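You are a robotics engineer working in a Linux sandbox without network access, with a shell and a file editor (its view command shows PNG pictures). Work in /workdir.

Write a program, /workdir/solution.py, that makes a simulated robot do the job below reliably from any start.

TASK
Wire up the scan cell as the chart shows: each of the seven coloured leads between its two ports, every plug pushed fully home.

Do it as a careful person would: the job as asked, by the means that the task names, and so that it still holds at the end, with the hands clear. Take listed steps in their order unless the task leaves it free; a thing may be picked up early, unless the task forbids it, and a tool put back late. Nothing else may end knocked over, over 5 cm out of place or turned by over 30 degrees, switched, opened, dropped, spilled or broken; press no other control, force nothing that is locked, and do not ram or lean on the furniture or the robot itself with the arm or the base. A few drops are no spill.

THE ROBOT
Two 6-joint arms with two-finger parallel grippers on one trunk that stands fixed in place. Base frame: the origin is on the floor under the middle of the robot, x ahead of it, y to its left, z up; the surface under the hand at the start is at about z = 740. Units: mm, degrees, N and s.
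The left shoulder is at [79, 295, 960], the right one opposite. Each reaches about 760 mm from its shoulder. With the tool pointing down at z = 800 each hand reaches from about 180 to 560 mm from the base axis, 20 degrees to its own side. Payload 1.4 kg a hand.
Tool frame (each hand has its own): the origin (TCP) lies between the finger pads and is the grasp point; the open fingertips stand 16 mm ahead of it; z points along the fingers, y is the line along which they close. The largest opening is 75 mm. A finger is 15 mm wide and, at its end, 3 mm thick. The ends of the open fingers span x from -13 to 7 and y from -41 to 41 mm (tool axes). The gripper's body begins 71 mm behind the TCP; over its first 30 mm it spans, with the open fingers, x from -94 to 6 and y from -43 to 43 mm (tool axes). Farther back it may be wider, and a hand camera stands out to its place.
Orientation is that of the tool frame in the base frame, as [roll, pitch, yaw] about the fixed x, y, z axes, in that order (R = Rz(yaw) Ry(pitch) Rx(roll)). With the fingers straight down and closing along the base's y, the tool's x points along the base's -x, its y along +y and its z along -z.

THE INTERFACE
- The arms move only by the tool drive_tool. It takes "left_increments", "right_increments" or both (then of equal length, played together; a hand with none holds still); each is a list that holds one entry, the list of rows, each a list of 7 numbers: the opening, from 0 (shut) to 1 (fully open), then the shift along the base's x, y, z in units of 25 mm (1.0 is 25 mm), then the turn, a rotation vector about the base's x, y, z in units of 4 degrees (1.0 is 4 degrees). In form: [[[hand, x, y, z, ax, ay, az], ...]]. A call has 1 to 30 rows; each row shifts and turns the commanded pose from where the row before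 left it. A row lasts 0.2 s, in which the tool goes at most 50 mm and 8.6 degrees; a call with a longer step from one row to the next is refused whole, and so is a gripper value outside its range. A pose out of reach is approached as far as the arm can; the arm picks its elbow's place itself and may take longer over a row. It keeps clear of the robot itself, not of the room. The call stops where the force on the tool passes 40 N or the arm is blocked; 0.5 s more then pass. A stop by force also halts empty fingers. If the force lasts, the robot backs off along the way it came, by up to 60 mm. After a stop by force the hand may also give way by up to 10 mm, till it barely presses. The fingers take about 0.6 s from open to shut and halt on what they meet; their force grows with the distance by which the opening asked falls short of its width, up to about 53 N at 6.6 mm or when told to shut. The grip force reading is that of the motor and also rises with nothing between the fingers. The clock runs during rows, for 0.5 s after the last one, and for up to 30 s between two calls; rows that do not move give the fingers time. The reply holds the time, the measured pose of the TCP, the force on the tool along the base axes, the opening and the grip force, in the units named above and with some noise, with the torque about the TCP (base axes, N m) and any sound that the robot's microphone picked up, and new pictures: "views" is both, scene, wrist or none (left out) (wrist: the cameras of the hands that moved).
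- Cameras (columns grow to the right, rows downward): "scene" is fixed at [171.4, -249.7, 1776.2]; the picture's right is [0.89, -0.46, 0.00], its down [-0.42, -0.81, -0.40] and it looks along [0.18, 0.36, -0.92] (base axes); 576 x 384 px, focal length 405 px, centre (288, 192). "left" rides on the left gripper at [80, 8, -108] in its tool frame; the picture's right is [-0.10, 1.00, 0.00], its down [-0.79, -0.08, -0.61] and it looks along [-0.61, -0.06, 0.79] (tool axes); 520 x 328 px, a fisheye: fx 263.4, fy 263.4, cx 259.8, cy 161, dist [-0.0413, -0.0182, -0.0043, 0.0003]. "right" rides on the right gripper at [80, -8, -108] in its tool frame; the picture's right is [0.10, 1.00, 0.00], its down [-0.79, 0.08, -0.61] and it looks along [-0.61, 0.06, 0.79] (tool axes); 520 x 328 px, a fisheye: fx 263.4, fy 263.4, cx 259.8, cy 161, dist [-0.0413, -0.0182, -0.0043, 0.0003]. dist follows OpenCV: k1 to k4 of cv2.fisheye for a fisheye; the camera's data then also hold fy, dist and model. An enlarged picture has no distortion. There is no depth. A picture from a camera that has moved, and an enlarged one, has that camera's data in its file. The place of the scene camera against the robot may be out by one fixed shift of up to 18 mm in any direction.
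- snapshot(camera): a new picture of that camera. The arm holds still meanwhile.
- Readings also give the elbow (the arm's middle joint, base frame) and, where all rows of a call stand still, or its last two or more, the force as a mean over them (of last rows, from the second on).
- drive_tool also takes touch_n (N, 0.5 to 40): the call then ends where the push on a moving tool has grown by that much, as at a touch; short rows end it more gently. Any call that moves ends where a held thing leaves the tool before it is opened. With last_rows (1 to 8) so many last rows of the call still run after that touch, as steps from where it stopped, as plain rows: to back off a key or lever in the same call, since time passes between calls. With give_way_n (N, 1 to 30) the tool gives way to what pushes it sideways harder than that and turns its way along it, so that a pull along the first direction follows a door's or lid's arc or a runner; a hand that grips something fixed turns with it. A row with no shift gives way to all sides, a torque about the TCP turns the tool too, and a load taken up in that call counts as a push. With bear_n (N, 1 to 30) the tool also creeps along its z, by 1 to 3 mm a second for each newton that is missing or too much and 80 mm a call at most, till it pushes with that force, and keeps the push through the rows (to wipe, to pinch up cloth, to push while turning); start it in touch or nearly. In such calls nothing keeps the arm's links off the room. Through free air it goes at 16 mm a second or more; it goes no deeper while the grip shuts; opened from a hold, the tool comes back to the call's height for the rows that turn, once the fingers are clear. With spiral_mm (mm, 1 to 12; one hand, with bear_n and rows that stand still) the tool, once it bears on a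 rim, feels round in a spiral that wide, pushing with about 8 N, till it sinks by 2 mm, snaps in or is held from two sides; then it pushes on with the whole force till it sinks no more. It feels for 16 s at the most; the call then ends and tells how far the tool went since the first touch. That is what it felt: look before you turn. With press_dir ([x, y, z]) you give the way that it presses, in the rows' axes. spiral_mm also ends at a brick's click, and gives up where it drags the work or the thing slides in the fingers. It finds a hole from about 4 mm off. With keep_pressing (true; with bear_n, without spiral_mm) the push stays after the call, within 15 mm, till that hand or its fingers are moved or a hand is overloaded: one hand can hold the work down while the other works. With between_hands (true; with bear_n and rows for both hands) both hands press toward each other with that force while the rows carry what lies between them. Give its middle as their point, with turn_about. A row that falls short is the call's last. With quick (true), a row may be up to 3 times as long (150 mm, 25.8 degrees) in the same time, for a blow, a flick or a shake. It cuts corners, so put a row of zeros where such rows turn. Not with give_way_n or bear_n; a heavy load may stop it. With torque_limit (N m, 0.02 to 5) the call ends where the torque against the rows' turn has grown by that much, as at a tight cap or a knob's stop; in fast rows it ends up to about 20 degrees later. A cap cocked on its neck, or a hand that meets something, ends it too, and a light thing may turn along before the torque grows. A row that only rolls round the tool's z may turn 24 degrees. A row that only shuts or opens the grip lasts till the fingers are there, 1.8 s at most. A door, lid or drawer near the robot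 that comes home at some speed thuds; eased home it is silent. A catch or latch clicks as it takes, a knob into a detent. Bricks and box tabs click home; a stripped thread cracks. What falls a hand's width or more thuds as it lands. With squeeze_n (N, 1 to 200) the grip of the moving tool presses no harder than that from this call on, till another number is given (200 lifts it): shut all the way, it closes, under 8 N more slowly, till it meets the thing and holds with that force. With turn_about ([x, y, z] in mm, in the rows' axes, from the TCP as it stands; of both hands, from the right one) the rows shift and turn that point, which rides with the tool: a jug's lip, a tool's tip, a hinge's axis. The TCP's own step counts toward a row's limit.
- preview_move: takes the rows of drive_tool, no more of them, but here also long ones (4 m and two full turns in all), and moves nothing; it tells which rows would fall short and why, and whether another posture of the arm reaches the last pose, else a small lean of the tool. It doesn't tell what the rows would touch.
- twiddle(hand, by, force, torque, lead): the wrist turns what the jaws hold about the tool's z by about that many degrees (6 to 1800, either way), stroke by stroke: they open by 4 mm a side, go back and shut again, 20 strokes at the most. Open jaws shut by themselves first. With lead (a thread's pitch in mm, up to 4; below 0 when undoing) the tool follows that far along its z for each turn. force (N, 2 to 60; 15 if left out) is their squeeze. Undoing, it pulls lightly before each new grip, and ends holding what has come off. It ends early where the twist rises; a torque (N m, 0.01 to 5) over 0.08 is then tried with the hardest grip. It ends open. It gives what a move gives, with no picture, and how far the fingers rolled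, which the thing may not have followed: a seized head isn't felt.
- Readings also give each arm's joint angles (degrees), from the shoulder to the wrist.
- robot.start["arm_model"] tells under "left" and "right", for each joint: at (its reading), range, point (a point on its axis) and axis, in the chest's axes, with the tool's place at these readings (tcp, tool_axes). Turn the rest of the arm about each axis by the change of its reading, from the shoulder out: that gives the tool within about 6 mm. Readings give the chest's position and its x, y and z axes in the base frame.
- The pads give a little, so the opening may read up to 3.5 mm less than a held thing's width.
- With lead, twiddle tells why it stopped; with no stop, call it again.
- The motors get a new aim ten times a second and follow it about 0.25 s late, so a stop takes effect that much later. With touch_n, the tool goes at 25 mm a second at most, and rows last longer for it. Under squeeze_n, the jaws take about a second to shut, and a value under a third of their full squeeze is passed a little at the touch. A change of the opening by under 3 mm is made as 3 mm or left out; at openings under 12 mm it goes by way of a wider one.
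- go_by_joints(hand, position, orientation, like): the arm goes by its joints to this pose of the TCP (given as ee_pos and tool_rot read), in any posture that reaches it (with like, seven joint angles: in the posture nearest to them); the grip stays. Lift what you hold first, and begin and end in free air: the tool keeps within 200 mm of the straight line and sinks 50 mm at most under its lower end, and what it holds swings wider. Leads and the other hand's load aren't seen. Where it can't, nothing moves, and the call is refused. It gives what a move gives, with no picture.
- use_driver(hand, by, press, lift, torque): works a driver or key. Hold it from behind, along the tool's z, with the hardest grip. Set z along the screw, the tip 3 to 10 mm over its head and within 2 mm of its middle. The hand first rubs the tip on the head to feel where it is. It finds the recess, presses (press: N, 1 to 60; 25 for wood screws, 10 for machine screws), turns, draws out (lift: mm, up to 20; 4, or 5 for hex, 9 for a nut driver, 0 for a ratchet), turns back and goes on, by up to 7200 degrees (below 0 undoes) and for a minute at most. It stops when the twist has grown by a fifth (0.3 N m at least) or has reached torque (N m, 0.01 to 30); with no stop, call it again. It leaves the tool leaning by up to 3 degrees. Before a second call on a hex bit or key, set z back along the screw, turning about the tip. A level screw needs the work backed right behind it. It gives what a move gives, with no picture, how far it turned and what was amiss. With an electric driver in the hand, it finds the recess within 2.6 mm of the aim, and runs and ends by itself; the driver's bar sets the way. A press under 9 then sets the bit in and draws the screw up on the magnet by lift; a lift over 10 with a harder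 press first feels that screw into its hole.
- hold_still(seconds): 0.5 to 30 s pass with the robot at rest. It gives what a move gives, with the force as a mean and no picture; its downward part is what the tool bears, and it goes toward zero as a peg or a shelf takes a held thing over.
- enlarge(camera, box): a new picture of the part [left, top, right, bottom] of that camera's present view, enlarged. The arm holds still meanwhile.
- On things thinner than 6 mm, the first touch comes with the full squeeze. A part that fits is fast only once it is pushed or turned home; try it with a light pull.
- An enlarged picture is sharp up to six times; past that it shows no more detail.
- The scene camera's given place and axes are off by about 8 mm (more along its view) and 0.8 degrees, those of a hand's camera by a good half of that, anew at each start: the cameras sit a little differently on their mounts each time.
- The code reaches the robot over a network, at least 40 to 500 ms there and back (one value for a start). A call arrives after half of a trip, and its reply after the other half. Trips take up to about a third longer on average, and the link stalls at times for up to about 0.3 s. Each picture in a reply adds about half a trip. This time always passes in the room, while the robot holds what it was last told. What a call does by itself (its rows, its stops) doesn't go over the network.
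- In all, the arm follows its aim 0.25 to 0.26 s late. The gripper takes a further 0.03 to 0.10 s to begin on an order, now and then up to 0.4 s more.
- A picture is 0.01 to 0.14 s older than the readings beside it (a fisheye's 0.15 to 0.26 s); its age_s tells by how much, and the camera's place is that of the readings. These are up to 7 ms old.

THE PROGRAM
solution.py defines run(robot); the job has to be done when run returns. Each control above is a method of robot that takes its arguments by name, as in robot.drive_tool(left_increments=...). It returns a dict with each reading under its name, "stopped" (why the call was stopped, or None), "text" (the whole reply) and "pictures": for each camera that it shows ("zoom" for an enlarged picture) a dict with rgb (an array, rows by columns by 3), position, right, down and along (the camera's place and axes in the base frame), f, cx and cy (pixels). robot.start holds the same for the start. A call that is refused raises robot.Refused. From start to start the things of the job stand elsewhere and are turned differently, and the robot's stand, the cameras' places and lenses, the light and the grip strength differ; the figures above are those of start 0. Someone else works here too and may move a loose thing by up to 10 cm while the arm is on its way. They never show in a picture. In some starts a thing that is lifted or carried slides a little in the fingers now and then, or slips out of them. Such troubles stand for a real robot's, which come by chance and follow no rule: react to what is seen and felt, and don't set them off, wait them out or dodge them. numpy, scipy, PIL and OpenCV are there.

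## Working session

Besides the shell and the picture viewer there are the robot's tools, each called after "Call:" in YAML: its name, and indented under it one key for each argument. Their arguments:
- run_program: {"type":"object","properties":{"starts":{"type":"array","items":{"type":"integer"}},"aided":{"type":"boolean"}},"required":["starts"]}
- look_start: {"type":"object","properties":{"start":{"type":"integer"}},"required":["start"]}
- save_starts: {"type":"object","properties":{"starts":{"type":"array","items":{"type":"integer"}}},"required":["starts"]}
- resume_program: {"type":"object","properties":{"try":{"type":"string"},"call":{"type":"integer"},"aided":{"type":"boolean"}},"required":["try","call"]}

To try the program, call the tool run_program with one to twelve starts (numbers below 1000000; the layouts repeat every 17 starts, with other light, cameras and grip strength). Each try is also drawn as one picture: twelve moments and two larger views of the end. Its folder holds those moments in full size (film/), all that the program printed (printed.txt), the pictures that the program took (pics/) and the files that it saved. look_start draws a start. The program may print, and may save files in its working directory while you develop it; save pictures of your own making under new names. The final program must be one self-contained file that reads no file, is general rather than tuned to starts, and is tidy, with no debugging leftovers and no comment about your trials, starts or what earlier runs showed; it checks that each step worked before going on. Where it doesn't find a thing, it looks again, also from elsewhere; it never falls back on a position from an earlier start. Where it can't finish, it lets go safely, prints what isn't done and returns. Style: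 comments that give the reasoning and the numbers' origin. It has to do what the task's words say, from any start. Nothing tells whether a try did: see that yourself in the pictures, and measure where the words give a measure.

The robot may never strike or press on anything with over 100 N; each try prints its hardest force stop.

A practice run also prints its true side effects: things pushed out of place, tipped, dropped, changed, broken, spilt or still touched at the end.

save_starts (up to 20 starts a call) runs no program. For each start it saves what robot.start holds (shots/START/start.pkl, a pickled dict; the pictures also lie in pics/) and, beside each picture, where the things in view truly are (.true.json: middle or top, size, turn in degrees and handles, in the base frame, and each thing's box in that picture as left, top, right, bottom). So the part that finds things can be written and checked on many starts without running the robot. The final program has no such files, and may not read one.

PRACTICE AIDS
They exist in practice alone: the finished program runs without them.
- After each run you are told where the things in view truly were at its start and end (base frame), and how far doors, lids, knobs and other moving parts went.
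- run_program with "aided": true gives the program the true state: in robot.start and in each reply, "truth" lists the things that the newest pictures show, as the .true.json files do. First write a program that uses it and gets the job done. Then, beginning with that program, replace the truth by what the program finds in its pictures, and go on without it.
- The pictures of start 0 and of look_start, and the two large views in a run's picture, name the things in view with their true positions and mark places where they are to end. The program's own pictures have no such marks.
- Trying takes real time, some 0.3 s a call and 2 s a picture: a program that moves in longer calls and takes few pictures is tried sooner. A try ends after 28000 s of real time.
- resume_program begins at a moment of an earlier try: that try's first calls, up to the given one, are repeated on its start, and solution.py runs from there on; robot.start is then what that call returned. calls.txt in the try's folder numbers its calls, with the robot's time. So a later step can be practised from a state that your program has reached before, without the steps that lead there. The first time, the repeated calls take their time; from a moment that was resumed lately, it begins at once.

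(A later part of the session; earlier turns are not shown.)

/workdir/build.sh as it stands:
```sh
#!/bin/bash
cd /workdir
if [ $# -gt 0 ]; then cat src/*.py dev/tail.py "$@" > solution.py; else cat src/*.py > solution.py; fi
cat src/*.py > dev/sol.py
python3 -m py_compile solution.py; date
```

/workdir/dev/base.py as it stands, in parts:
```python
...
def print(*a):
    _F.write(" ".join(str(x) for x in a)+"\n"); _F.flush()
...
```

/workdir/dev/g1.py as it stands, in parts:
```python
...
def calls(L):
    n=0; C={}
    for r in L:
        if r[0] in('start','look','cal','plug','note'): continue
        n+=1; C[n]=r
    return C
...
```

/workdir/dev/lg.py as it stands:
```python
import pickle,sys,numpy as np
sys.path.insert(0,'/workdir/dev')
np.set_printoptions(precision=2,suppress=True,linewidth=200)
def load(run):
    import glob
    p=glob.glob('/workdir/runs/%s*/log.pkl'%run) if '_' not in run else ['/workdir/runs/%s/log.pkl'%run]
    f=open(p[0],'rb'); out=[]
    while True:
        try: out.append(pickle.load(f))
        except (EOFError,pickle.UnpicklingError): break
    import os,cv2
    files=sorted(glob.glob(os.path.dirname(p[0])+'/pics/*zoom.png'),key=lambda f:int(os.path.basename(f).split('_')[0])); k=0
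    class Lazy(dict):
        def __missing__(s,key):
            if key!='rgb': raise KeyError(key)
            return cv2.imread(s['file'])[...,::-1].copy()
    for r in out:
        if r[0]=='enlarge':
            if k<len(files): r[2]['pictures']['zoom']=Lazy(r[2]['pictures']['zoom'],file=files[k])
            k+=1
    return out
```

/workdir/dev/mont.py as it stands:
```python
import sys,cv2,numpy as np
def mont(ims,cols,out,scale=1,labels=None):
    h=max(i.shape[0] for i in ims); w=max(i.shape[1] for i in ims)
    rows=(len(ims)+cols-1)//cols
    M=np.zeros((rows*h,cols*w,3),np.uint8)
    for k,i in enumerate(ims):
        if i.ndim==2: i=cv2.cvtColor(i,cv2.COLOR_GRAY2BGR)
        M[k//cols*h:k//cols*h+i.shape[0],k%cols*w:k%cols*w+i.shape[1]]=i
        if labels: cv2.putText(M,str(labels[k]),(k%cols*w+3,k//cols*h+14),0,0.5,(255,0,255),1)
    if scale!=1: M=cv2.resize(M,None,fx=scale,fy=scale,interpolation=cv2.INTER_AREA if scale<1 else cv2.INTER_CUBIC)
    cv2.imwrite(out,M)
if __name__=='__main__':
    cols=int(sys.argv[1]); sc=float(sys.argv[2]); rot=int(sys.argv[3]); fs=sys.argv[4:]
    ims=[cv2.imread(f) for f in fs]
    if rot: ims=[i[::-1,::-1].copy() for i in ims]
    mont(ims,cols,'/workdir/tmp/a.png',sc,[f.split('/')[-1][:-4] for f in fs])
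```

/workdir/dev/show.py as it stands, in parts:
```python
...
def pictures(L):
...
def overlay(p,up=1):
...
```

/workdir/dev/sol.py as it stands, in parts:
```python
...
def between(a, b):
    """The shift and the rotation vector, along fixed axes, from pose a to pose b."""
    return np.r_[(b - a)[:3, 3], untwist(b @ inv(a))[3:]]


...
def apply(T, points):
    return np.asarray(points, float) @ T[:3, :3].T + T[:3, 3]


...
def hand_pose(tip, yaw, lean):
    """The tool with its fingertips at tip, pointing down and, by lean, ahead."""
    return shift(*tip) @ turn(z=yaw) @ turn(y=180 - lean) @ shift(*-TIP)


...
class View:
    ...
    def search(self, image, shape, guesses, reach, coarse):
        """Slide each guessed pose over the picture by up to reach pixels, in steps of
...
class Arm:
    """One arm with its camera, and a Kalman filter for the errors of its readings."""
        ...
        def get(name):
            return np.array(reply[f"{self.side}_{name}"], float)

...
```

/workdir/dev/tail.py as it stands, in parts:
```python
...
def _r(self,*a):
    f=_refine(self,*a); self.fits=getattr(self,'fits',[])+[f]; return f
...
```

View /workdir/tmp/a.png

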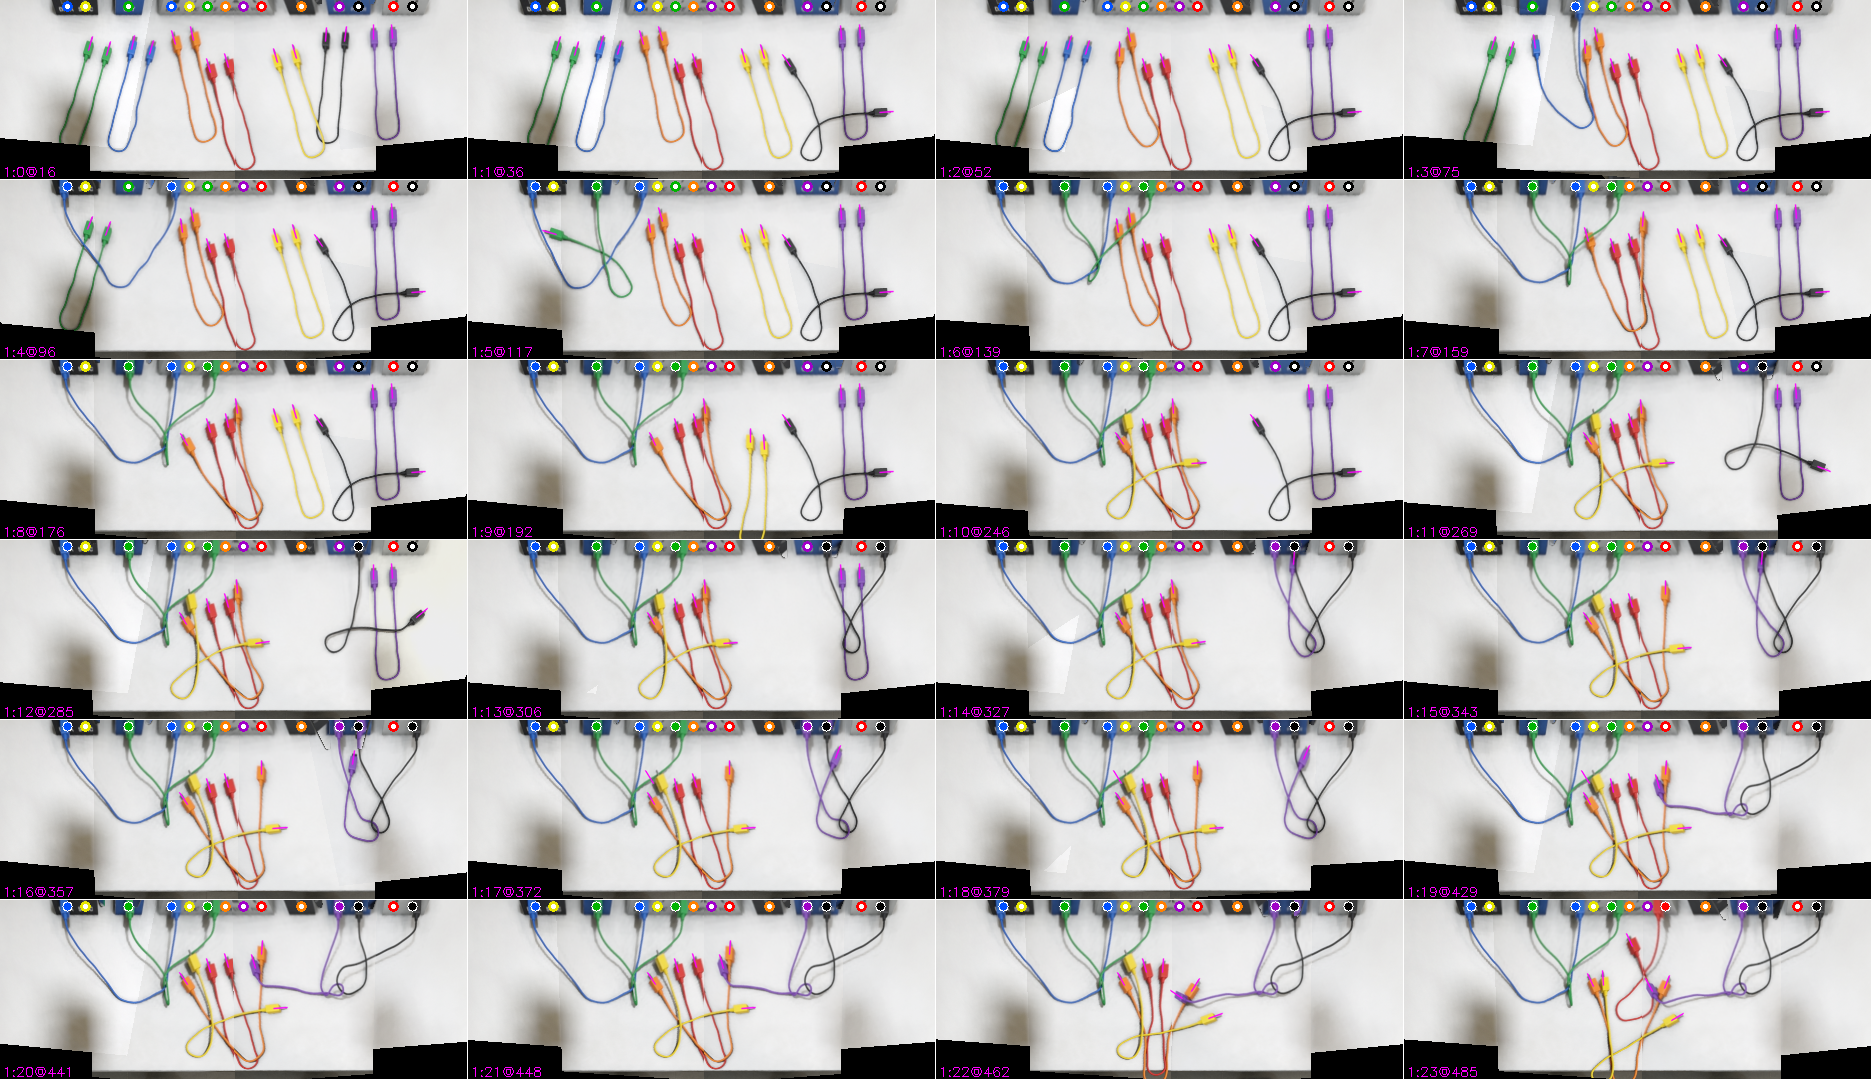

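```bash
cd /workdir && bash dev/b2.sh 013_start2; bash dev/b2.sh 013_start3; cd dev; python3 top.py 4 0.45 013_start2:0,4-22; cp ../tmp/a.png ../tmp/b.png;  python3 top.py 4 0.45 013_start3:0,3-20,23
```

```text
0@16 s0+14 | gre -83,334,-18 LGO | D l | held 0.43 [0 0 0 -0 0 0] | !blocked | OK
1@38 s1+13 | gre -116,290,84 SCG | D l | held 0.46 [-0 0 -0 0 0 0] | !blocked | OK
2@61 s2+12 | blu -70,168,38 LSD | D l | !blocked | OK
3@83 s3+10 | blu -88,137,-39 SCD | D l | !blocked | OK
4@107 s4+10 | yel -97,-180,6 SCS | CLEAR ora -49,64,3  | RELAY left 30 0 [-70 140 6 0 0 0] | hold 32 24 27.85 [0 0 2] | TOW left 4.10 [-136 59 0] [-276 79 6] | towed True 2.10
5@121 s4+10 | yel -97,-180,6 SCS | CLEAR ora -77,44,8  | RELAY left 30 0 [-170 -20 6 0 0 0] | held 0.40 [-0 0 -0 -0 0 0]
6@141 s4+10 | yel -97,-180,6 SCS | D l | !blocked | OK
7@163 s5+9 | yel -176,-94,-67 LSS | D l | !blocked | OK
8@185 s6+8 | bla -130,-275,-5 PSB | D r | !blocked | OK
9@207 s7+7 | bla -151,-251,52 RSP | D r | !blocked | OK
10@232 s8+6 | red -124,-40,9 SCP | D r | hold 28 16 19.21 [-0 3 2] | TOW right 2.26 [-176 -44 0] [-256 -104 6] | towed True 1.80
11@246 s8+6 | ora -199,34,12 SCL | D l | !blocked | OK
12@268 s9+5 | ora -118,-48,18 SLI | D r | held 0.48 [0 0 -0 0 -0 -0] | !blocked | OK
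13@290 s10+4 | pur -134,-396,6 RSU | D r | !blocked | OK
14@313 s11+3 | pur -56,-237,35 SCS | RELAY right 30 0 [-110 -140 6 0 0 0]
15@329 s11+3 | pur -109,-138,30 SCS | D l | held 0.48 [0 -0 0 -0 0 0] | !blocked | OK
16@353 s12+2 | red -147,-193,-43 SCP | D r | hold 26 32 29.05 [0 0 2] | TOW right 4.56 [-185 -156 0] [-225 -96 6] | towed True 1.80
17@367 s12+2 | red -160,-155,-50 SCP | D r | hold 28 8 5.45 [2 1 0] | pick True 15.30 | OK | !pop force on 48 N | !pop force on 46 N | !pop thud force on 45 N
18@396 s10+4 | ora -140,-302,-30 SLI | D r | inspect 0.44 [0 -2 -1] | pick False 32.10 | FAILED
19@407 s10+4 | red -140,-199,-81 SCP | D l | hold 26 32 28.10 [0 0 2] | TOW left 12.35 [-103 -84 0] [-123 -4 6] | towed True 2.10
20@420 s10+4 | red -125,-138,121 PSA | D r | inspect 0.36 [0 2 0] | hold 32 -24 5.41 [0 0 2] | MISSED | !blocked | MISSED | !blocked | MISSED | !blocked | MISSED | FAILED
21@469 s10+4 | red -122,-388,145 PSA | RELAY right 30 180 [-110 -370 6 0 0 80] | inspect 0.41 [0 1 -0] | hold 28 32 52.46 [-1 -2 2] | TOW right 11.74 [-77 -407 0] [-157 -487 6] | towed False 0.00 | FAILED
22@481 s10+4 | ora -156,-331,-74 SLI | CLEAR red -32,-174,35  | RELAY right 30 0 [-70 -220 6 0 0 0]
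23@498 s10+4 | ora -155,-332,-74 SLI | D r | held 0.43 [0 -0 0 -0 0 -0] | !blocked | MISSED | !blocked | MISSED | !blocked | MISSED | !blocked | MISSED | FAILED | cpu 57.02

0@16 s0+14 | blu -88,187,33 LSD | D l | !blocked | OK
1@38 s1+13 | blu -114,169,-35 SCD | D l | !blocked | OK
2@60 s2+12 | gre -112,293,2 LGO | D l | hold 32 32 4.20 [0 0 0] | !blocked | OK
3@83 s3+11 | gre -102,287,76 SCG | CLEAR ora -125,23,3  | RELAY left 30 0 [-130 0 6 0 0 0]
4@99 s3+11 | gre -101,287,76 SCG | D l | !blocked | OK
5@121 s4+10 | yel -111,-176,-28 SCS | CLEAR ora -135,71,-0  | RELAY left 30 0 [-190 60 6 0 0 0]
6@137 s4+10 | yel -111,-176,-27 SCS | D l | !blocked | OK
7@160 s5+9 | yel -88,-114,-41 LSS | D l | pick False 31.80 | FAILED
8@172 s5+9 | yel -87,-114,-41 LSS | D l | pick False 32.20 | FAILED
9@183 s5+9 | yel -86,-114,-41 LSS | D l | pick False 31.80 | FAILED
10@195 s5+9 | yel -87,-115,-43 LSS | D l | pick False 32.20 | FAILED
11@207 s5+9 | yel -88,-117,-44 LSS | D l | pick False 31.80 | FAILED
12@218 s5+9 | bla -126,-308,-6 PSB | D r | !blocked | OK
13@240 s6+8 | bla -121,-271,19 RSP | D r | OK
14@262 s7+7 | pur -157,-411,-10 RSU | D r | hold 32 -8 40.63 [0 0 2] | FAILED
15@269 s7+7 | yel -89,-118,-46 LSS | D l | pick False 31.80 | FAILED
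16@280 s7+7 | red -93,-18,3 SCP | CLEAR yel -89,-119,-46  | RELAY right 30 0 [-90 -140 6 0 0 0] | pick False 31.80 | FAILED
17@291 s7+7 | pur -157,-411,-10 RSU | D r | hold 32 -8 41.39 [0 0 2] | FAILED
18@298 s7+7 | ora -187,60,0 SCL | CLEAR red -90,-46,-24  | RELAY right 30 0 [-90 -60 6 0 0 0] | hold 28 0 14.77 [-1 -2 0] | TOW right 2.35 [-141 -21 0] [-261 -41 6] | towed True 2.80
19@312 s7+7 | ora -197,66,-6 SCL | D l | held 0.38 [-0 -0 -0 -0 0 0] | !blocked | MISSED | !blocked | OK
20@343 s8+6 | ora -37,-38,22 SLI | TOW left 1.52 [-72 -50 0] [-212 -30 6] | towed True 1.80
21@354 s8+6 | ora -175,-87,-63 SLI | D r | hold 28 -24 29.39 [2 1 2] | TOW right 5.93 [-192 -52 0] [-292 -72 6] | !force on 40 N | !out of reach | towed True 1.40
22@367 s8+6 | ora -229,-110,-36 SLI | D r | held 0.50 [2 0 -0 0 -0 -0] | !blocked | OK
23@389 s9+5 | yel -234,-96,-170 LSS | RELAY left 30 180 [-210 -30 6 -0 -0 -120] | hold 28 16 12.67 [-0 2 0] | TOW left 16.25 [-208 -86 2] [-228 -166 8] | towed True 4.50 | cpu 56.64
```

View /workdir/tmp/b.png

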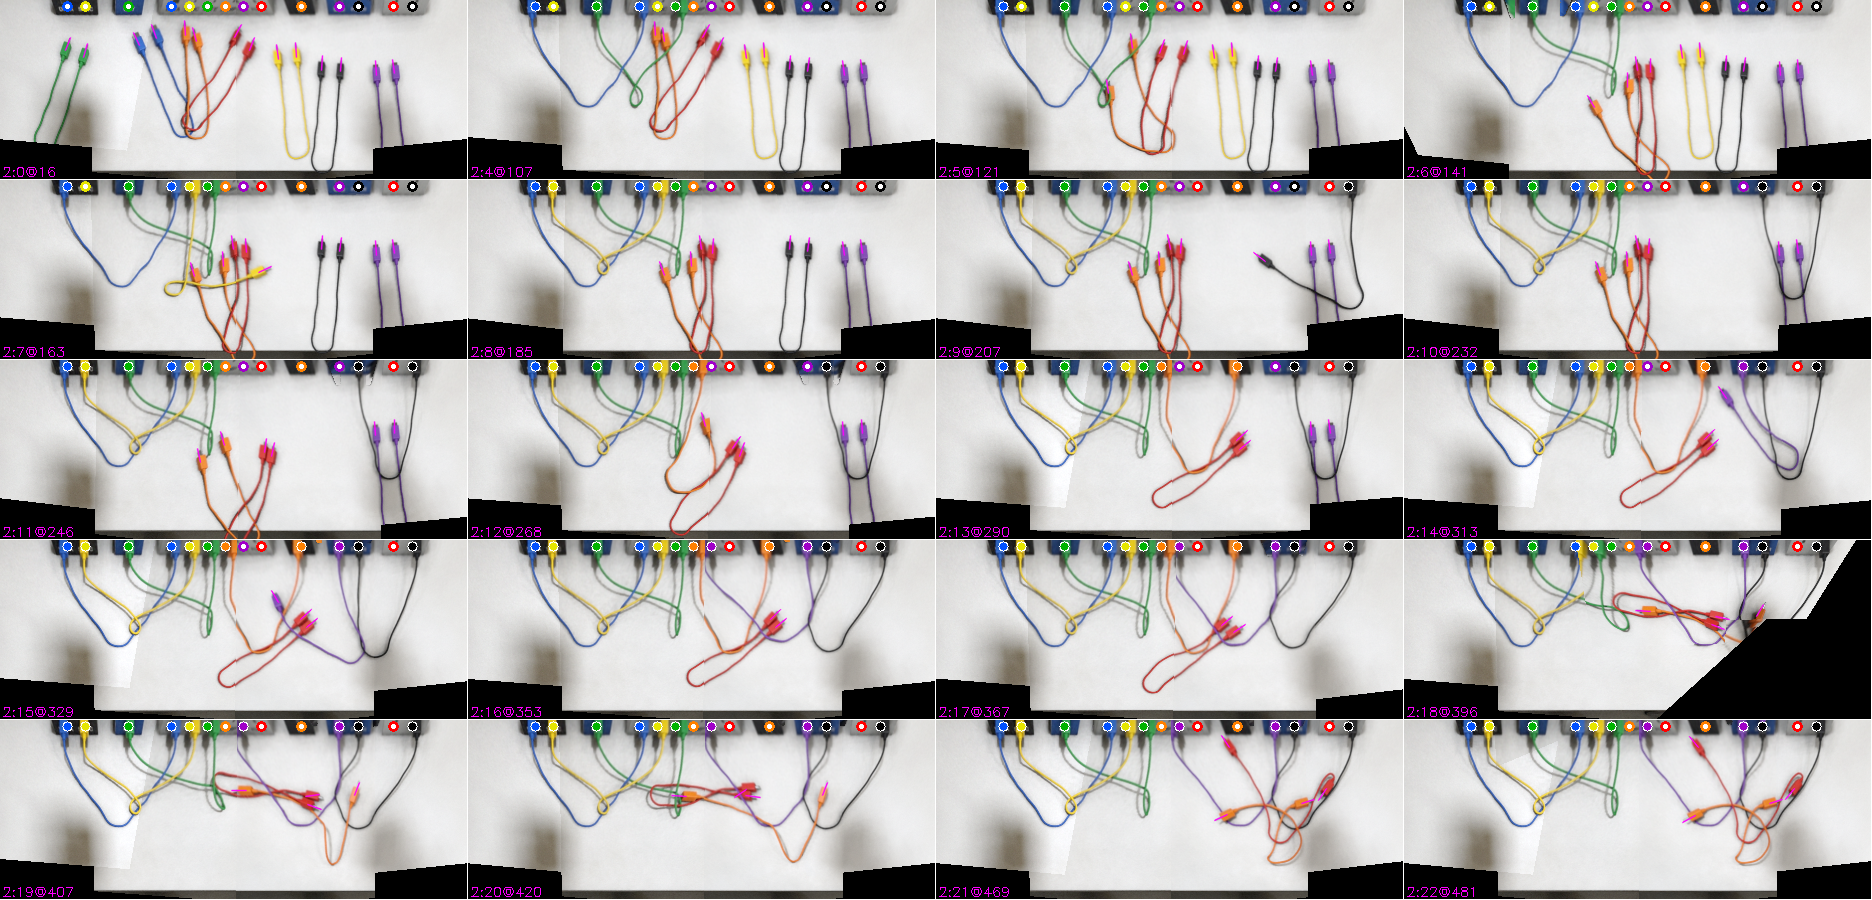

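View /workdir/tmp/a.png

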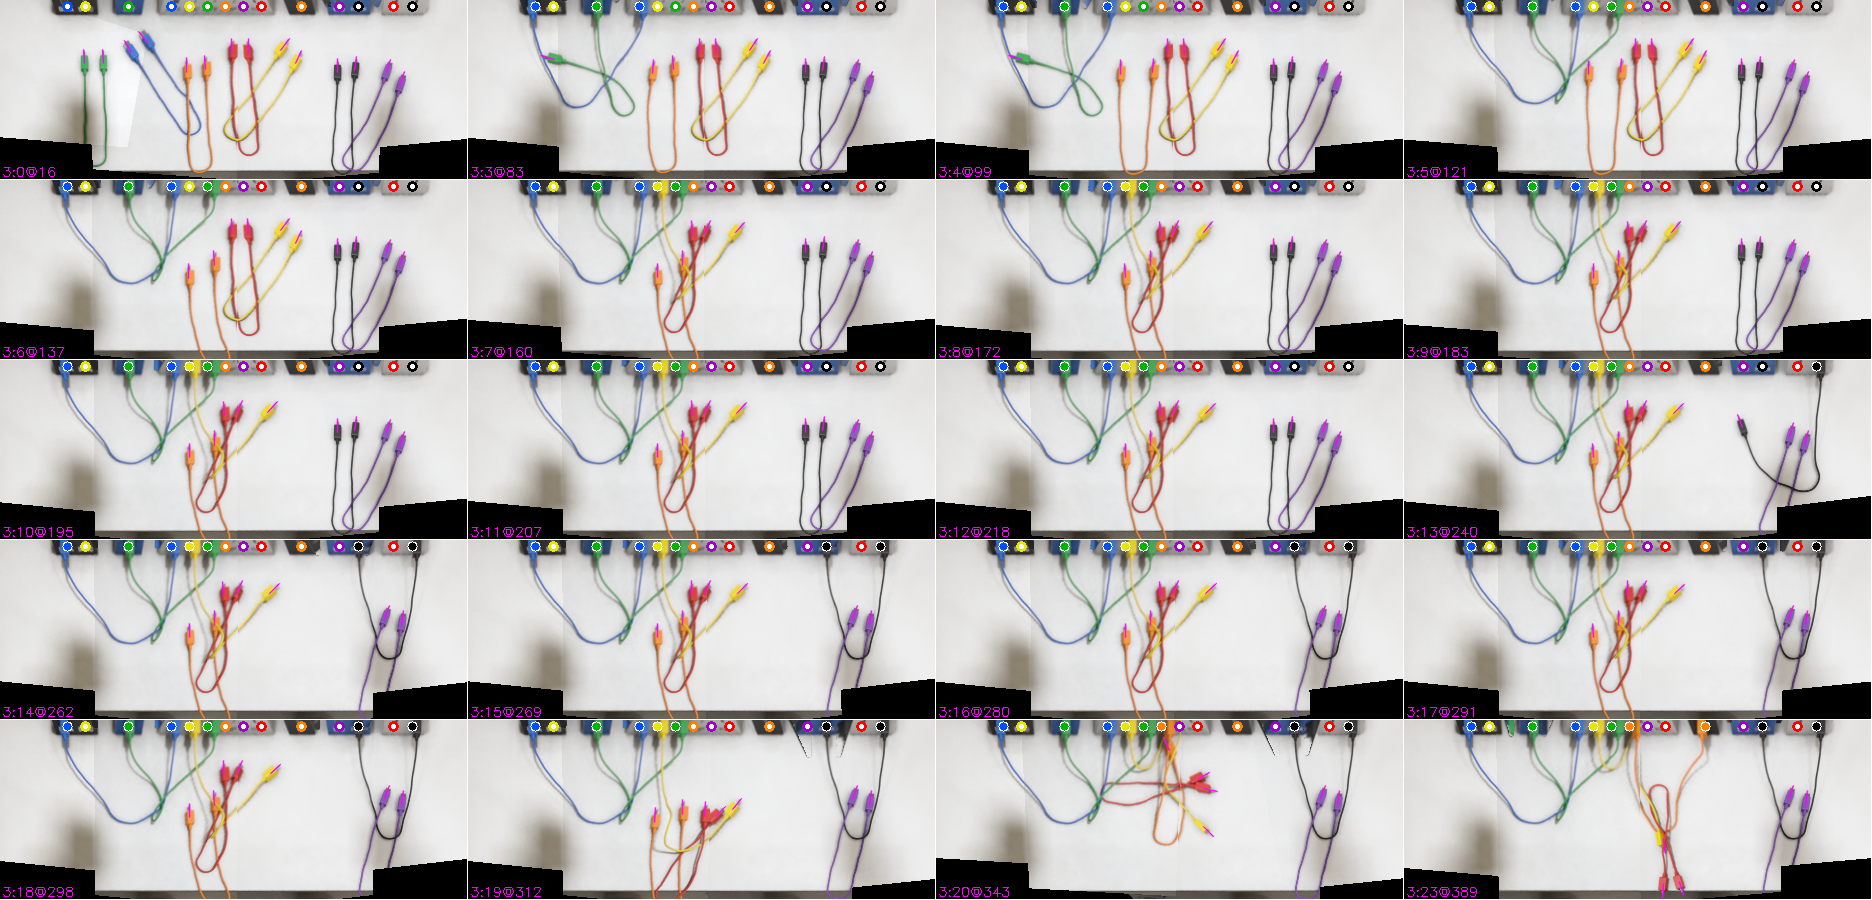

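```bash
cd /workdir/dev && cat > ms.py <<'E'
# ms.py cols scale run:n,on,.. ... : pictures of several runs
from show import *
ims=[];names=[]
for a in sys.argv[3:]:
    run,_,ks=a.partition(':'); P=pictures(load(run))
    for k in ks.split(','):
        o=k[0]=='o'; k=k.lstrip('o')
        for n in [n for n in P if int(k.split('-')[0])<=n<=int(k.split('-')[-1])]:
            p=P[n]; names.append('%s:%d'%(run[9:],n))
            ims.append(cv2.resize((overlay(p) if o else np.uint8(255*(p['pic']['rgb'][...,::-1]/255)**0.7))[::-1,::-1].copy(),(520,520)))
mont(ims,int(sys.argv[1]),'/workdir/tmp/a.png',float(sys.argv[2]),names)
E
python3 ms.py 5 0.7 013_start3:o161-163 013_start2:o368-383,o499-503 013_start1:17-28; python3 - <<'E'
from g1 import *
C=calls(load('013_start3'))
print([(n,C[n][2].get('left_gripper_width')) for n in range(162,168)])
print([t for t in C[162][2]['truth'] if t['name']=='yellow plug'])
E
grep -h "out of reach" ../runs/013_start1/out.txt | cut -c1-260 | head -3; awk '$1>=16 && $1<=28' ../runs/013_start1/out.txt | grep -v "SURVEY\|reach" | cut -c1-150 | tail -9
```

```text
[(162, None), (163, 31.8), (164, 31.8), (165, 31.8), (166, 12.2), (167, 31.8)]
[{'name': 'yellow plug', 'centre': [470.0, -71.0, 748.0], 'size': [16.0, 13.0, 54.0], 'yaw': 76.0, 'tilt': 90, 'foot_top_z': [740.0, 756.0]}, {'name': 'yellow plug', 'centre': [545.0, 105.0, 772.0], 'size': [16.0, 13.0, 54.0], 'yaw': -91.0, 'tilt': 90, 'foot_top_z': [765.0, 779.0]}]
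26    ! right hand out of reach, approached as far as the arm can: row 14 (row 14: the arm would meet the robot's body; short by 10.0 mm and 0.0 degrees)
28    ! right hand out of reach, approached as far as the arm can: row 1 (row 1: the arm would meet the robot's body; short by 12.0 mm and 0.0 degrees)
29    ! right hand out of reach, approached as far as the arm can: row 1 (row 1: the arm would meet the robot's body; short by 14.0 mm and 0.0 degrees)
24    pick True 15.10
25      plug 25 black 0.34 [ -94.9 -282.7   59.8    0.2   -0.6   -5.4] vs guess [-0.2  0.1 -0.2  0.0  0.2 -0.1]
25      plug 25 black 0.51 [ -92.5 -283.6   60.3    0.6    6.5   -5.2] vs guess [ 2.2 -0.5  0.2  0.1  7.3  0.1]
25    held 0.51 [ 2.2 -0.5  0.2  0.1  7.3  0.1]
25      row right True 0.85 753 tip moved [ 0.3 -1.1 -1.0] [-0.1  0.0 -0.1]
27      plug 27 black 0.32 [-230.2 -435.3   75.7   -0.1    0.8   -1.0] vs guess [-0.0  0.2  0.0  0.0 -0.1  0.2]
27      plug 27 black 0.36 [-229.6 -435.0   73.7   -0.1   -8.7   -1.4] vs guess [ 0.6  0.5 -2.0  0.1 -9.6 -0.2]
27    held 0.32 [-0.0  0.2  0.0  0.0 -0.1  0.2]
27 FAILED
```

View /workdir/tmp/a.png

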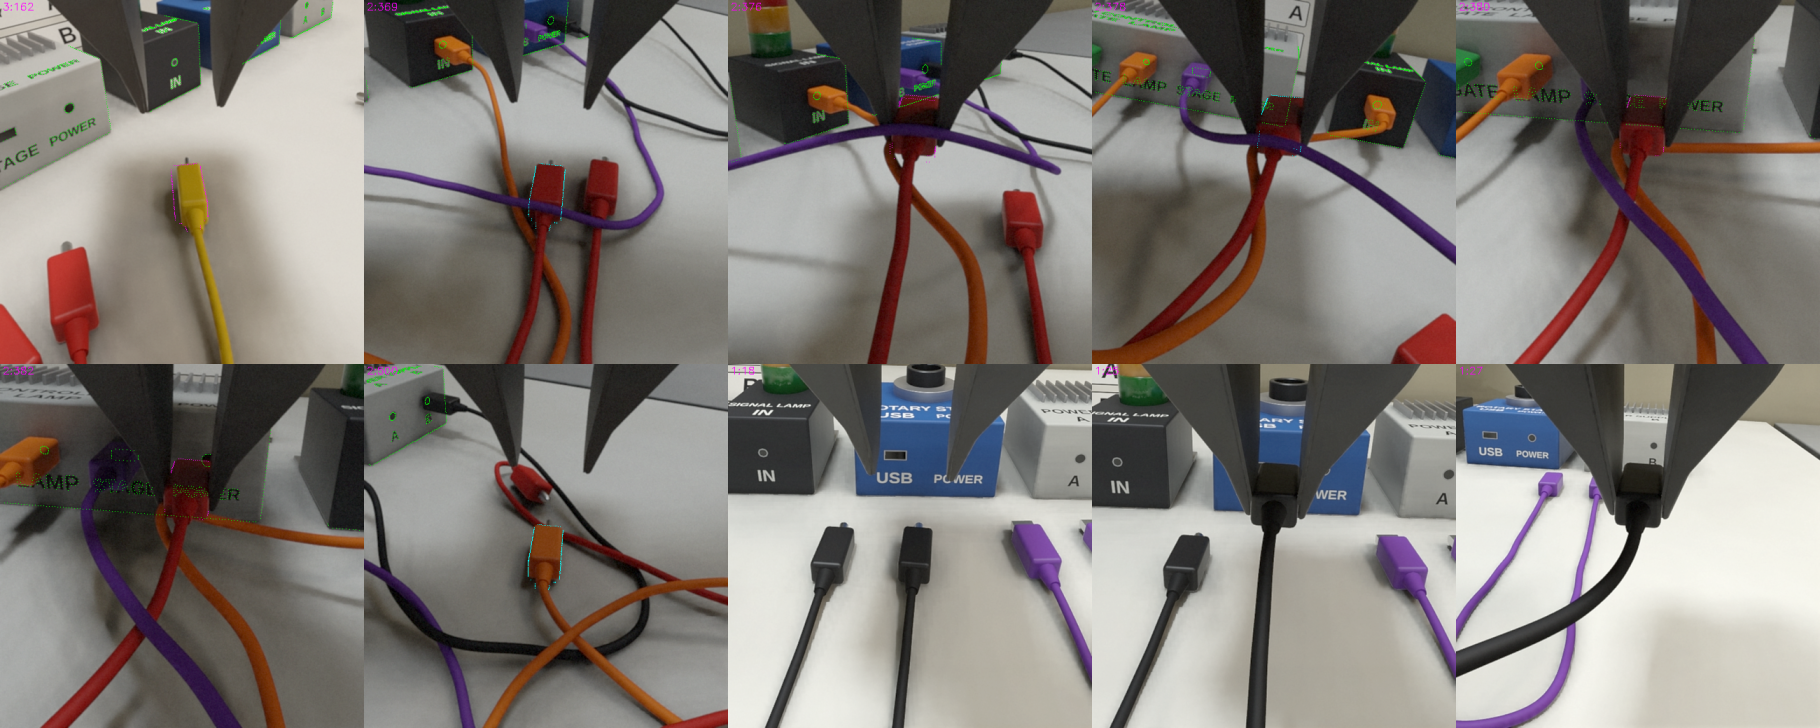

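```bash
cd /workdir/dev && f(){ awk -v a=$2 -v b=$3 '$1>=a && $1<=b' ../runs/$1/out.txt | grep -v "SURVEY\|row \|plug \|leg\|fix" | sed 's/  */ /g' | cut -c1-70 | tr '\n' '|'; echo; echo; }; f 013_start2 421 442; f 013_start2 499 520;  python3 - <<'E'
from g1 import *
C=calls(load('013_start1'))
for n in (26,28,29,30,31,32):
    r=C[n][2]; rows=np.array(list(C[n][1].values())[0][0]); print(n,len(rows),rows[:,1:4].sum(0)*25,r['right_ee_pos'],r['right_tool_rot'],r['stopped'])
print(C[24][2]['right_ee_pos'],np.cumsum(np.array(list(C[26][1].values())[0][0])[:,1:4],0)[10:]*25)
print([l for l in C[26][2]['text'].split('\n') if 'reach' in l or 'right_j' in l or 'right_el' in l])
C=calls(load('013_start2'))
for n in (509,510,511,512,513): print([(t['centre'],t['yaw'],t['tilt'],t['foot_top_z']) for t in C[n][2]['truth'] if t['name']=='orange plug' and t['centre'][0]>500])
E
python3 ms.py 5 0.7 013_start2:o422-436,o505-516 013_start1:o391,o496
```

```text
422 inspect 0.36 [0.1 2.8 0.6]|422 hold 32 -24 5.41 [0.0 0.0 2.5]|430 pick True 15.00|431 held 0.75 [-9.6 0.5 -1.7 -0.2 -4.8 -0.9]|433 held 0.85 [-0.1 -0.3 0.1 -0.2 0.5 -0.1]|435 dry [-12.7 -4.1 -1.8] [-0.6 1.7 -0.3]|436 entry [-6.0 -3.1 -2.6] [-8.6 0.1 0.7]|437 depth 2.39 [-5.6 0.0] [-10.2 -1.3 2.1]|438 MISSED|440 dry [-4.9 2.5 3.7] [ 0.3 -0.7 -0.5]|441 entry [-3.6 -1.1 -1.4] [-6.8 -0.8 2.5]|442 depth 3.64 [-2.9 1.8] [-11.8 -0.8 -0.5]|

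500 inspect 0.99 [0.7 0.3 1.5]|500 hold 32 0 2.10 [0.0 0.0 0.0]|504 pick True 15.00|505 held 0.43 [ 0.3 -0.0 0.2 -0.0 0.1 -0.2]|507 held 0.53 [ 3.3 -0.0 -1.0 0.1 0.4 -0.3]|509 dry [-2.9 2.8 1.5] [ 0.4 -0.5 0.1]|510 entry [ 1.3 -0.0 1.1] [-3.4 -1.4 0.9]|511 depth 6.92 [-0.8 1.9] [-9.8 -3.1 -1.6]|512 pushed [11.3 -1.8 0.0] [0.2 2.0 4.4]|513 pushed [14.1 -1.6 1.7] [-3.1 -0.8 -1.1]|514 MISSED|516 dry [-1.8 2.6 6.7] [ 0.6 -1.9 -1.0]|518 dry [-5.6 -0.3 0.1] [ 0.0 0.1 -0.1]|519 entry [2.2 0.1 0.4] [-4.4 -2.2 0.3]|520 depth 7.53 [-0.9 2.0] [-9.9 -2.0 -1.5]|

26 19 [ -35.17 -154.03   -1.38] [306.3, -337.3, 825.4] [178.4, 36.3, 176.7] None
28 2 [ -0.14  -0.04 -24.3 ] [313.4, -338.5, 828.4] [178.8, 38.4, 177.2] None
29 4 [ -0.66   0.1  -57.5 ] [313.4, -338.5, 828.3] [178.8, 38.4, 177.2] None
30 14 [ -0.63   0.09 -68.38] [313.3, -338.5, 828.3] [178.8, 38.4, 177.2] None
31 2 [0. 0. 0.] [313.4, -338.5, 828.3] [178.8, 38.4, 177.2] None
32 10 [-39.41 133.12 229.54] [277.2, -203.2, 1059.4] [177.4, 15.6, 179.1] None
[452.6, -185.6, 812.8] [[-127.74 -121.87  104.21]
 [-132.39 -137.24   78.28]
 [-132.43 -145.02   41.53]
 [-132.46 -152.81    4.78]
 [-100.03 -153.22    2.73]
 [ -67.6  -153.62    0.67]
 [ -35.17 -154.03   -1.38]
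 [ -35.17 -154.03   -1.38]
 [ -35.17 -154.03   -1.38]]
['right_joint angles: [-11.8, -13.5, 0.0, 160.1, -2.4, 83.4, -6.9]', 'right_elbow: [19.1, -291.1, 1217.0]', "right hand out of reach, approached as far as the arm can: row 14 (row 14: the arm would meet the robot's body; short by 10.0 mm and 0.0 degrees)"]
[([524.0, -92.0, 775.0], 91.0, 87, [767.0, 783.0])]
[([529.0, -94.0, 774.0], 91.0, 87, [766.0, 782.0])]
[([534.0, -95.0, 774.0], 91.0, 87, [765.0, 782.0])]
[([538.0, -95.0, 774.0], 91.0, 86, [765.0, 782.0])]
[([539.0, -95.0, 774.0], 91.0, 86, [765.0, 782.0])]
```

View /workdir/tmp/a.png

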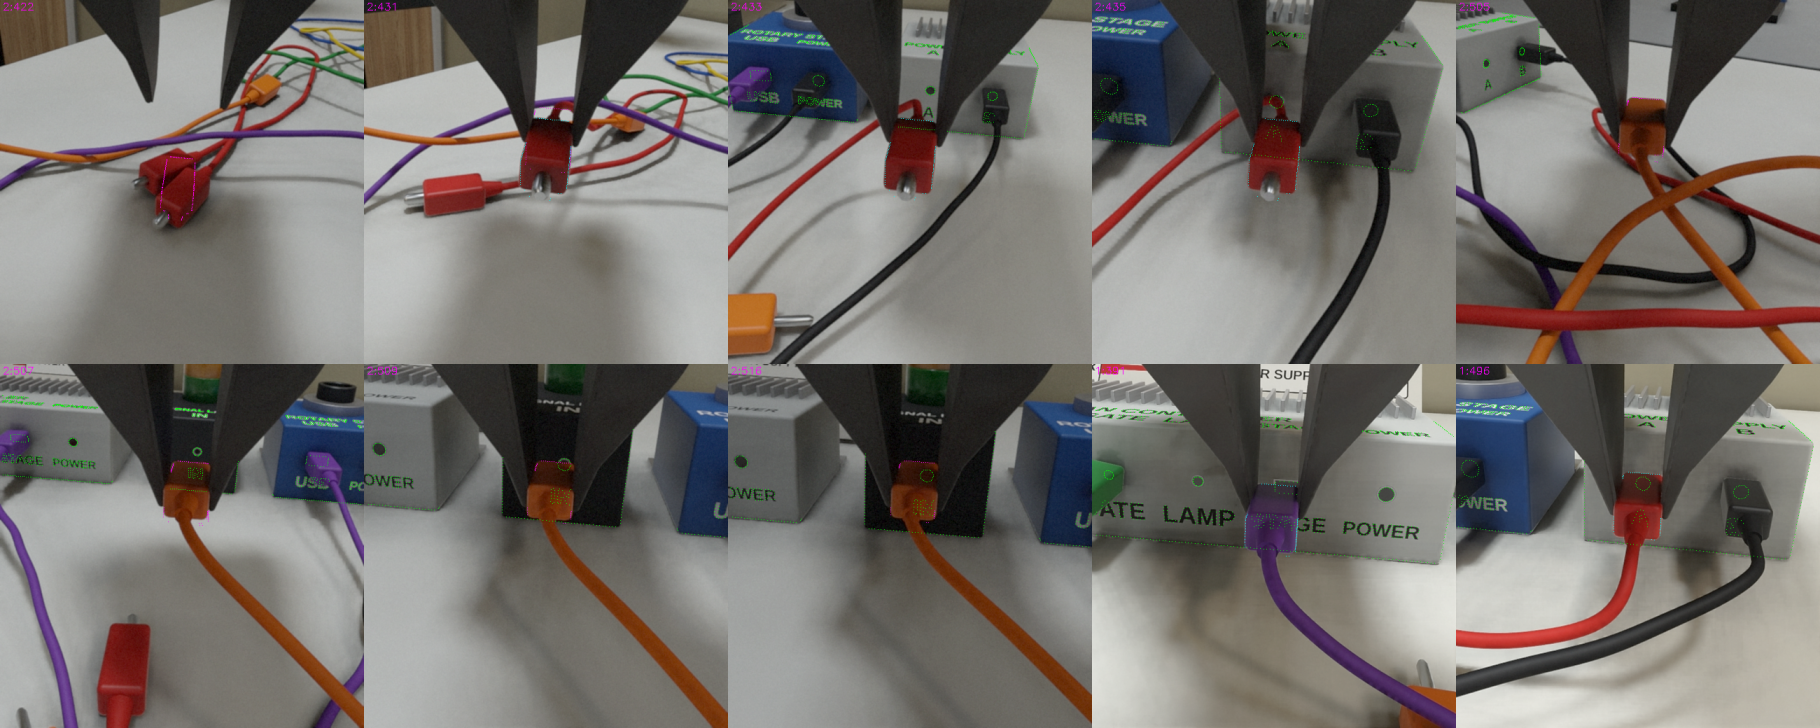

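```bash
cd /workdir && cat > dev/x6.py <<'E'

def _run(robot):
    arm=Arm(robot,'right'); out=[]
    for lean,yaw in ((30,0),(10,0),(30,45),(30,-45),(10,90),(10,-90)):
      for z in (745,810,900,1040)[:4 if yaw==0 else 2]:
        for y in (-550,-480,-420,-360,-295,-230,-170,-100,0,100):
            T=hand_pose((420,y,z),yaw,lean)
            rows=[[1,*map(float,between(arm.read,T)/(25,25,25,4,4,4))]]+[[1,-10/25,0,0,0,0,0]]*29
            try: r=robot._r.preview_move(right_increments=[rows])['text']
            except Exception as e: r=str(e)
            out.append((lean,yaw,z,y,r))
    _pk.dump(out,open('prev.pkl','wb'))
E
bash build.sh dev/x6.py
```

```text
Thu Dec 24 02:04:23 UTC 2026
```

Call:
run_program:
  starts: [0]
  aided: true

```text
start 0: the program ran to its end; ended at 26 s after 160 calls; force stops 0; side effects: none; picture: runs/014_start0/film.png
truly, at the start (base frame, mm): blue lead middle [329.0, 308.0, 743.0]; blue plug middle [461.0, 301.0, 746.0], turned -102.0 degrees; blue plug middle [452.0, 260.0, 746.0], turned -102.0 degrees; yellow lead middle [336.0, -82.0, 743.0]; yellow plug middle [454.0, -31.0, 746.0], turned -69.0 degrees; yellow plug middle [469.0, -71.0, 746.0], turned -69.0 degrees; green lead middle [384.0, 469.0, 743.0]; green plug middle [514.0, 445.0, 746.0], turned -110.0 degrees; green plug middle [500.0, 406.0, 746.0], turned -110.0 degrees; orange lead middle [348.0, 130.0, 743.0]; orange plug middle [478.0, 149.0, 746.0], turned -91.0 degrees; orange plug middle [478.0, 107.0, 746.0], turned -91.0 degrees; purple lead middle [264.0, -240.0, 742.0]; purple plug middle [394.0, -247.0, 746.0], turned -102.0 degrees; purple plug middle [385.0, -288.0, 746.0], turned -102.0 degrees; red lead middle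 [353.0, -3.0, 743.0]
truly, at the end (base frame, mm): blue lead middle [329.0, 308.0, 743.0]; blue plug middle [461.0, 301.0, 746.0], turned -102.0 degrees; blue plug middle [452.0, 260.0, 746.0], turned -102.0 degrees; yellow lead middle [336.0, -82.0, 743.0]; yellow plug middle [454.0, -31.0, 746.0], turned -69.0 degrees; yellow plug middle [469.0, -71.0, 746.0], turned -69.0 degrees; green lead middle [384.0, 469.0, 743.0]; green plug middle [514.0, 445.0, 746.0], turned -110.0 degrees; green plug middle [500.0, 406.0, 746.0], turned -110.0 degrees; orange lead middle [348.0, 130.0, 743.0]; orange plug middle [478.0, 149.0, 746.0], turned -91.0 degrees; orange plug middle [478.0, 107.0, 746.0], turned -91.0 degrees; purple lead middle [264.0, -240.0, 742.0]; purple plug middle [394.0, -247.0, 746.0], turned -102.0 degrees; purple plug middle [385.0, -288.0, 746.0], turned -102.0 degrees; red lead middle [353.0, -3.0, 743.0]
```

```bash
cd /workdir && python3 - <<'E'
import pickle
o=pickle.load(open('runs/014_start0/prev.pkl','rb'))
print(o[4]); print(o[8])
E
ls runs/013_start1/film; python3 -c "
import cv2,glob
f=sorted(glob.glob('/workdir/runs/013_start1/film/*'))
im=cv2.imread(f[-1]); print(im.shape); cv2.imwrite('/workdir/tmp/a.png',cv2.resize(im,(800,int(800*im.shape[0]/im.shape[1]))))"
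```

```text
(30, 0, 745, -295, "right hand would fall short: row 12, 13, 14, 15, 16, 17, 18, 19, 20, 21, 22, 23, 24, 25, 26, 27, 28, 29, 30 (row 12: the arm would meet the robot's body; short by 9.0 mm and 0.0 degrees; no clear posture reaches the last pose from here)")
(30, 0, 745, 0, "right hand would fall short: row 12, 13, 14, 15, 16, 17, 18, 19, 20, 21, 22, 23, 24, 25, 26, 27, 28, 29, 30 (row 12: the arm would meet the robot's body; short by 7.0 mm and 0.0 degrees; no clear posture reaches the last pose from here)")
00_0s.png
01_34s.png
02_62s.png
03_98s.png
04_141s.png
05_214s.png
06_268s.png
07_382s.png
08_536s.png
09_700s.png
10_776s.png
11_870s.png
(400, 640, 3)
```

View /workdir/tmp/a.png

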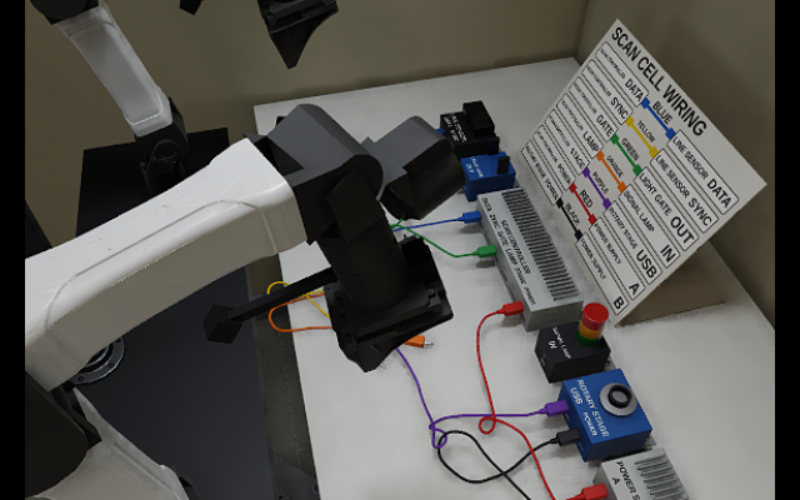

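```bash
cd /workdir/dev && python3 - <<'E'
import pickle,re
from sol import *
o=pickle.load(open('../runs/014_start0/prev.pkl','rb'))
last=None
for lean,yaw,z,y,r in o:
    if (lean,yaw,z)!=last: print('\n',lean,yaw,z,'cam',np.round(apply(hand_pose((0,0,z),yaw,lean),(80,-8,-108))),end=': '); last=(lean,yaw,z)
    m=re.search(r'short: row ([\d, ]+)',r)
    rows=[int(x) for x in m.group(1).split(',')] if m else []
    ok=[k for k in range(1,31) if k not in rows]
    print((430-10*max(ok) if ok else '-'),'b' if 'body' in r else '?',sep='',end=' ')
E
```

```text
 30 0 745 cam [-127.   -8.  815.]: 130? 210b 320b 320b 320b 320b 320b 320b 320b 360? 
 30 0 810 cam [-127.   -8.  880.]: 130? 190b 190b 250b 260b 250b 190b 190b 190b -? 
 30 0 900 cam [-127.   -8.  970.]: 130? 130? 140b 220b 280b 250b 130? 130? 140b 130? 
 30 0 1040 cam [-127.   -8. 1110.]: 140? 150? 170? 160? 150? 170? 160? 150? 150? -? 
 10 0 745 cam [-95.  -8. 854.]: 130? 180b 280b 280b 280b 280b 280b 280b 280b 300? 
 10 0 810 cam [-95.  -8. 919.]: 130? 180b 180b 180b 240b 210b 180b 180b 170b 380? 
 10 0 900 cam [ -95.   -8. 1009.]: 130? 130? 130? 140b 220b 140b 130? 130? 130? 130? 
 10 0 1040 cam [ -95.   -8. 1149.]: -? 190? 210? 220? 220? 220? 200? 190? -? -? 
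 30 45 745 cam [-84. -95. 815.]: 200? 210b 240b 240b 270b 270b 270b 270b 270b 270b 
 30 45 810 cam [-84. -95. 880.]: 200? 170? 220b 220b 220b 220b 220b 220b 220b 220b 
 30 -45 745 cam [-95.  84. 815.]: 130? 290b 290b 290b 290b 290b 290b 290b 290b -? 
 30 -45 810 cam [-95.  84. 880.]: 130? 200b 230b 220b 220b 220b 220b 230b 220b -? 
 10 90 745 cam [  8. -95. 854.]: -? 370? 250? 230b 230b 230b 230b 230b 230b 340? 
 10 90 810 cam [  8. -95. 919.]: -? 370? 250? 220b 220b 220b 220b 220b 220b -? 
 10 -90 745 cam [ -8.  95. 854.]: 130? 190b 230b 230b 230b 230b 270? 400? -? -? 
 10 -90 810 cam [ -8.  95. 919.]: 130? 130? 220b 220b 220b 220b 270? 400? -? -? 
```

```bash
cd /workdir
cd dev; python3 ms.py 4 0.7 013_start2:386-396; python3 - <<'E'
from g1 import *
C=calls(load('013_start2'))
for n in range(386,393):
    r=C[n][2]
    if 'right_ee_pos' in r: print(n,r['right_ee_pos'],r['right_gripper_width'],r['right_contact_force'],(r['stopped'] or '')[:20],[(t['centre'],t['top_z']) for t in r['truth'] if t['name'] in('orange lead','red lead')])
E
```

```text
386 [530.1, -10.8, 779.9] 15.0 [-12.2, 1.4, -3.0]  [([487.0, 12.0, 770.0], 794.0), ([386.0, 34.0, 748.0], 772.0)]
387 [534.0, -9.9, 778.8] 15.0 [1.8, 1.9, -0.3]  [([490.0, 12.0, 770.0], 794.0), ([389.0, 33.0, 748.0], 771.0)]
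389 [531.9, -11.3, 778.0] 26.1 [-2.3, -1.8, -0.1]  [([488.0, 13.0, 770.0], 794.0), ([390.0, 33.0, 748.0], 771.0)]
390 [451.3, -113.7, 916.7] 26.1 [7.7, 1.4, -15.6] stopped in row 9 (ri [([469.0, -38.0, 826.0], 911.0), ([411.0, 6.0, 755.0], 786.0)]
391 [445.8, -123.5, 926.8] 26.1 [-1.9, -1.2, -2.7] stopped in row 5 (ri [([461.0, -49.0, 835.0], 923.0), ([414.0, 3.0, 758.0], 795.0)]
392 [369.9, -150.9, 1010.6] 26.1 [0.3, 0.0, 1.0] stopped in row 8 (ri [([352.0, -135.0, 753.0], 780.0), ([437.0, 8.0, 746.0], 753.0)]
```

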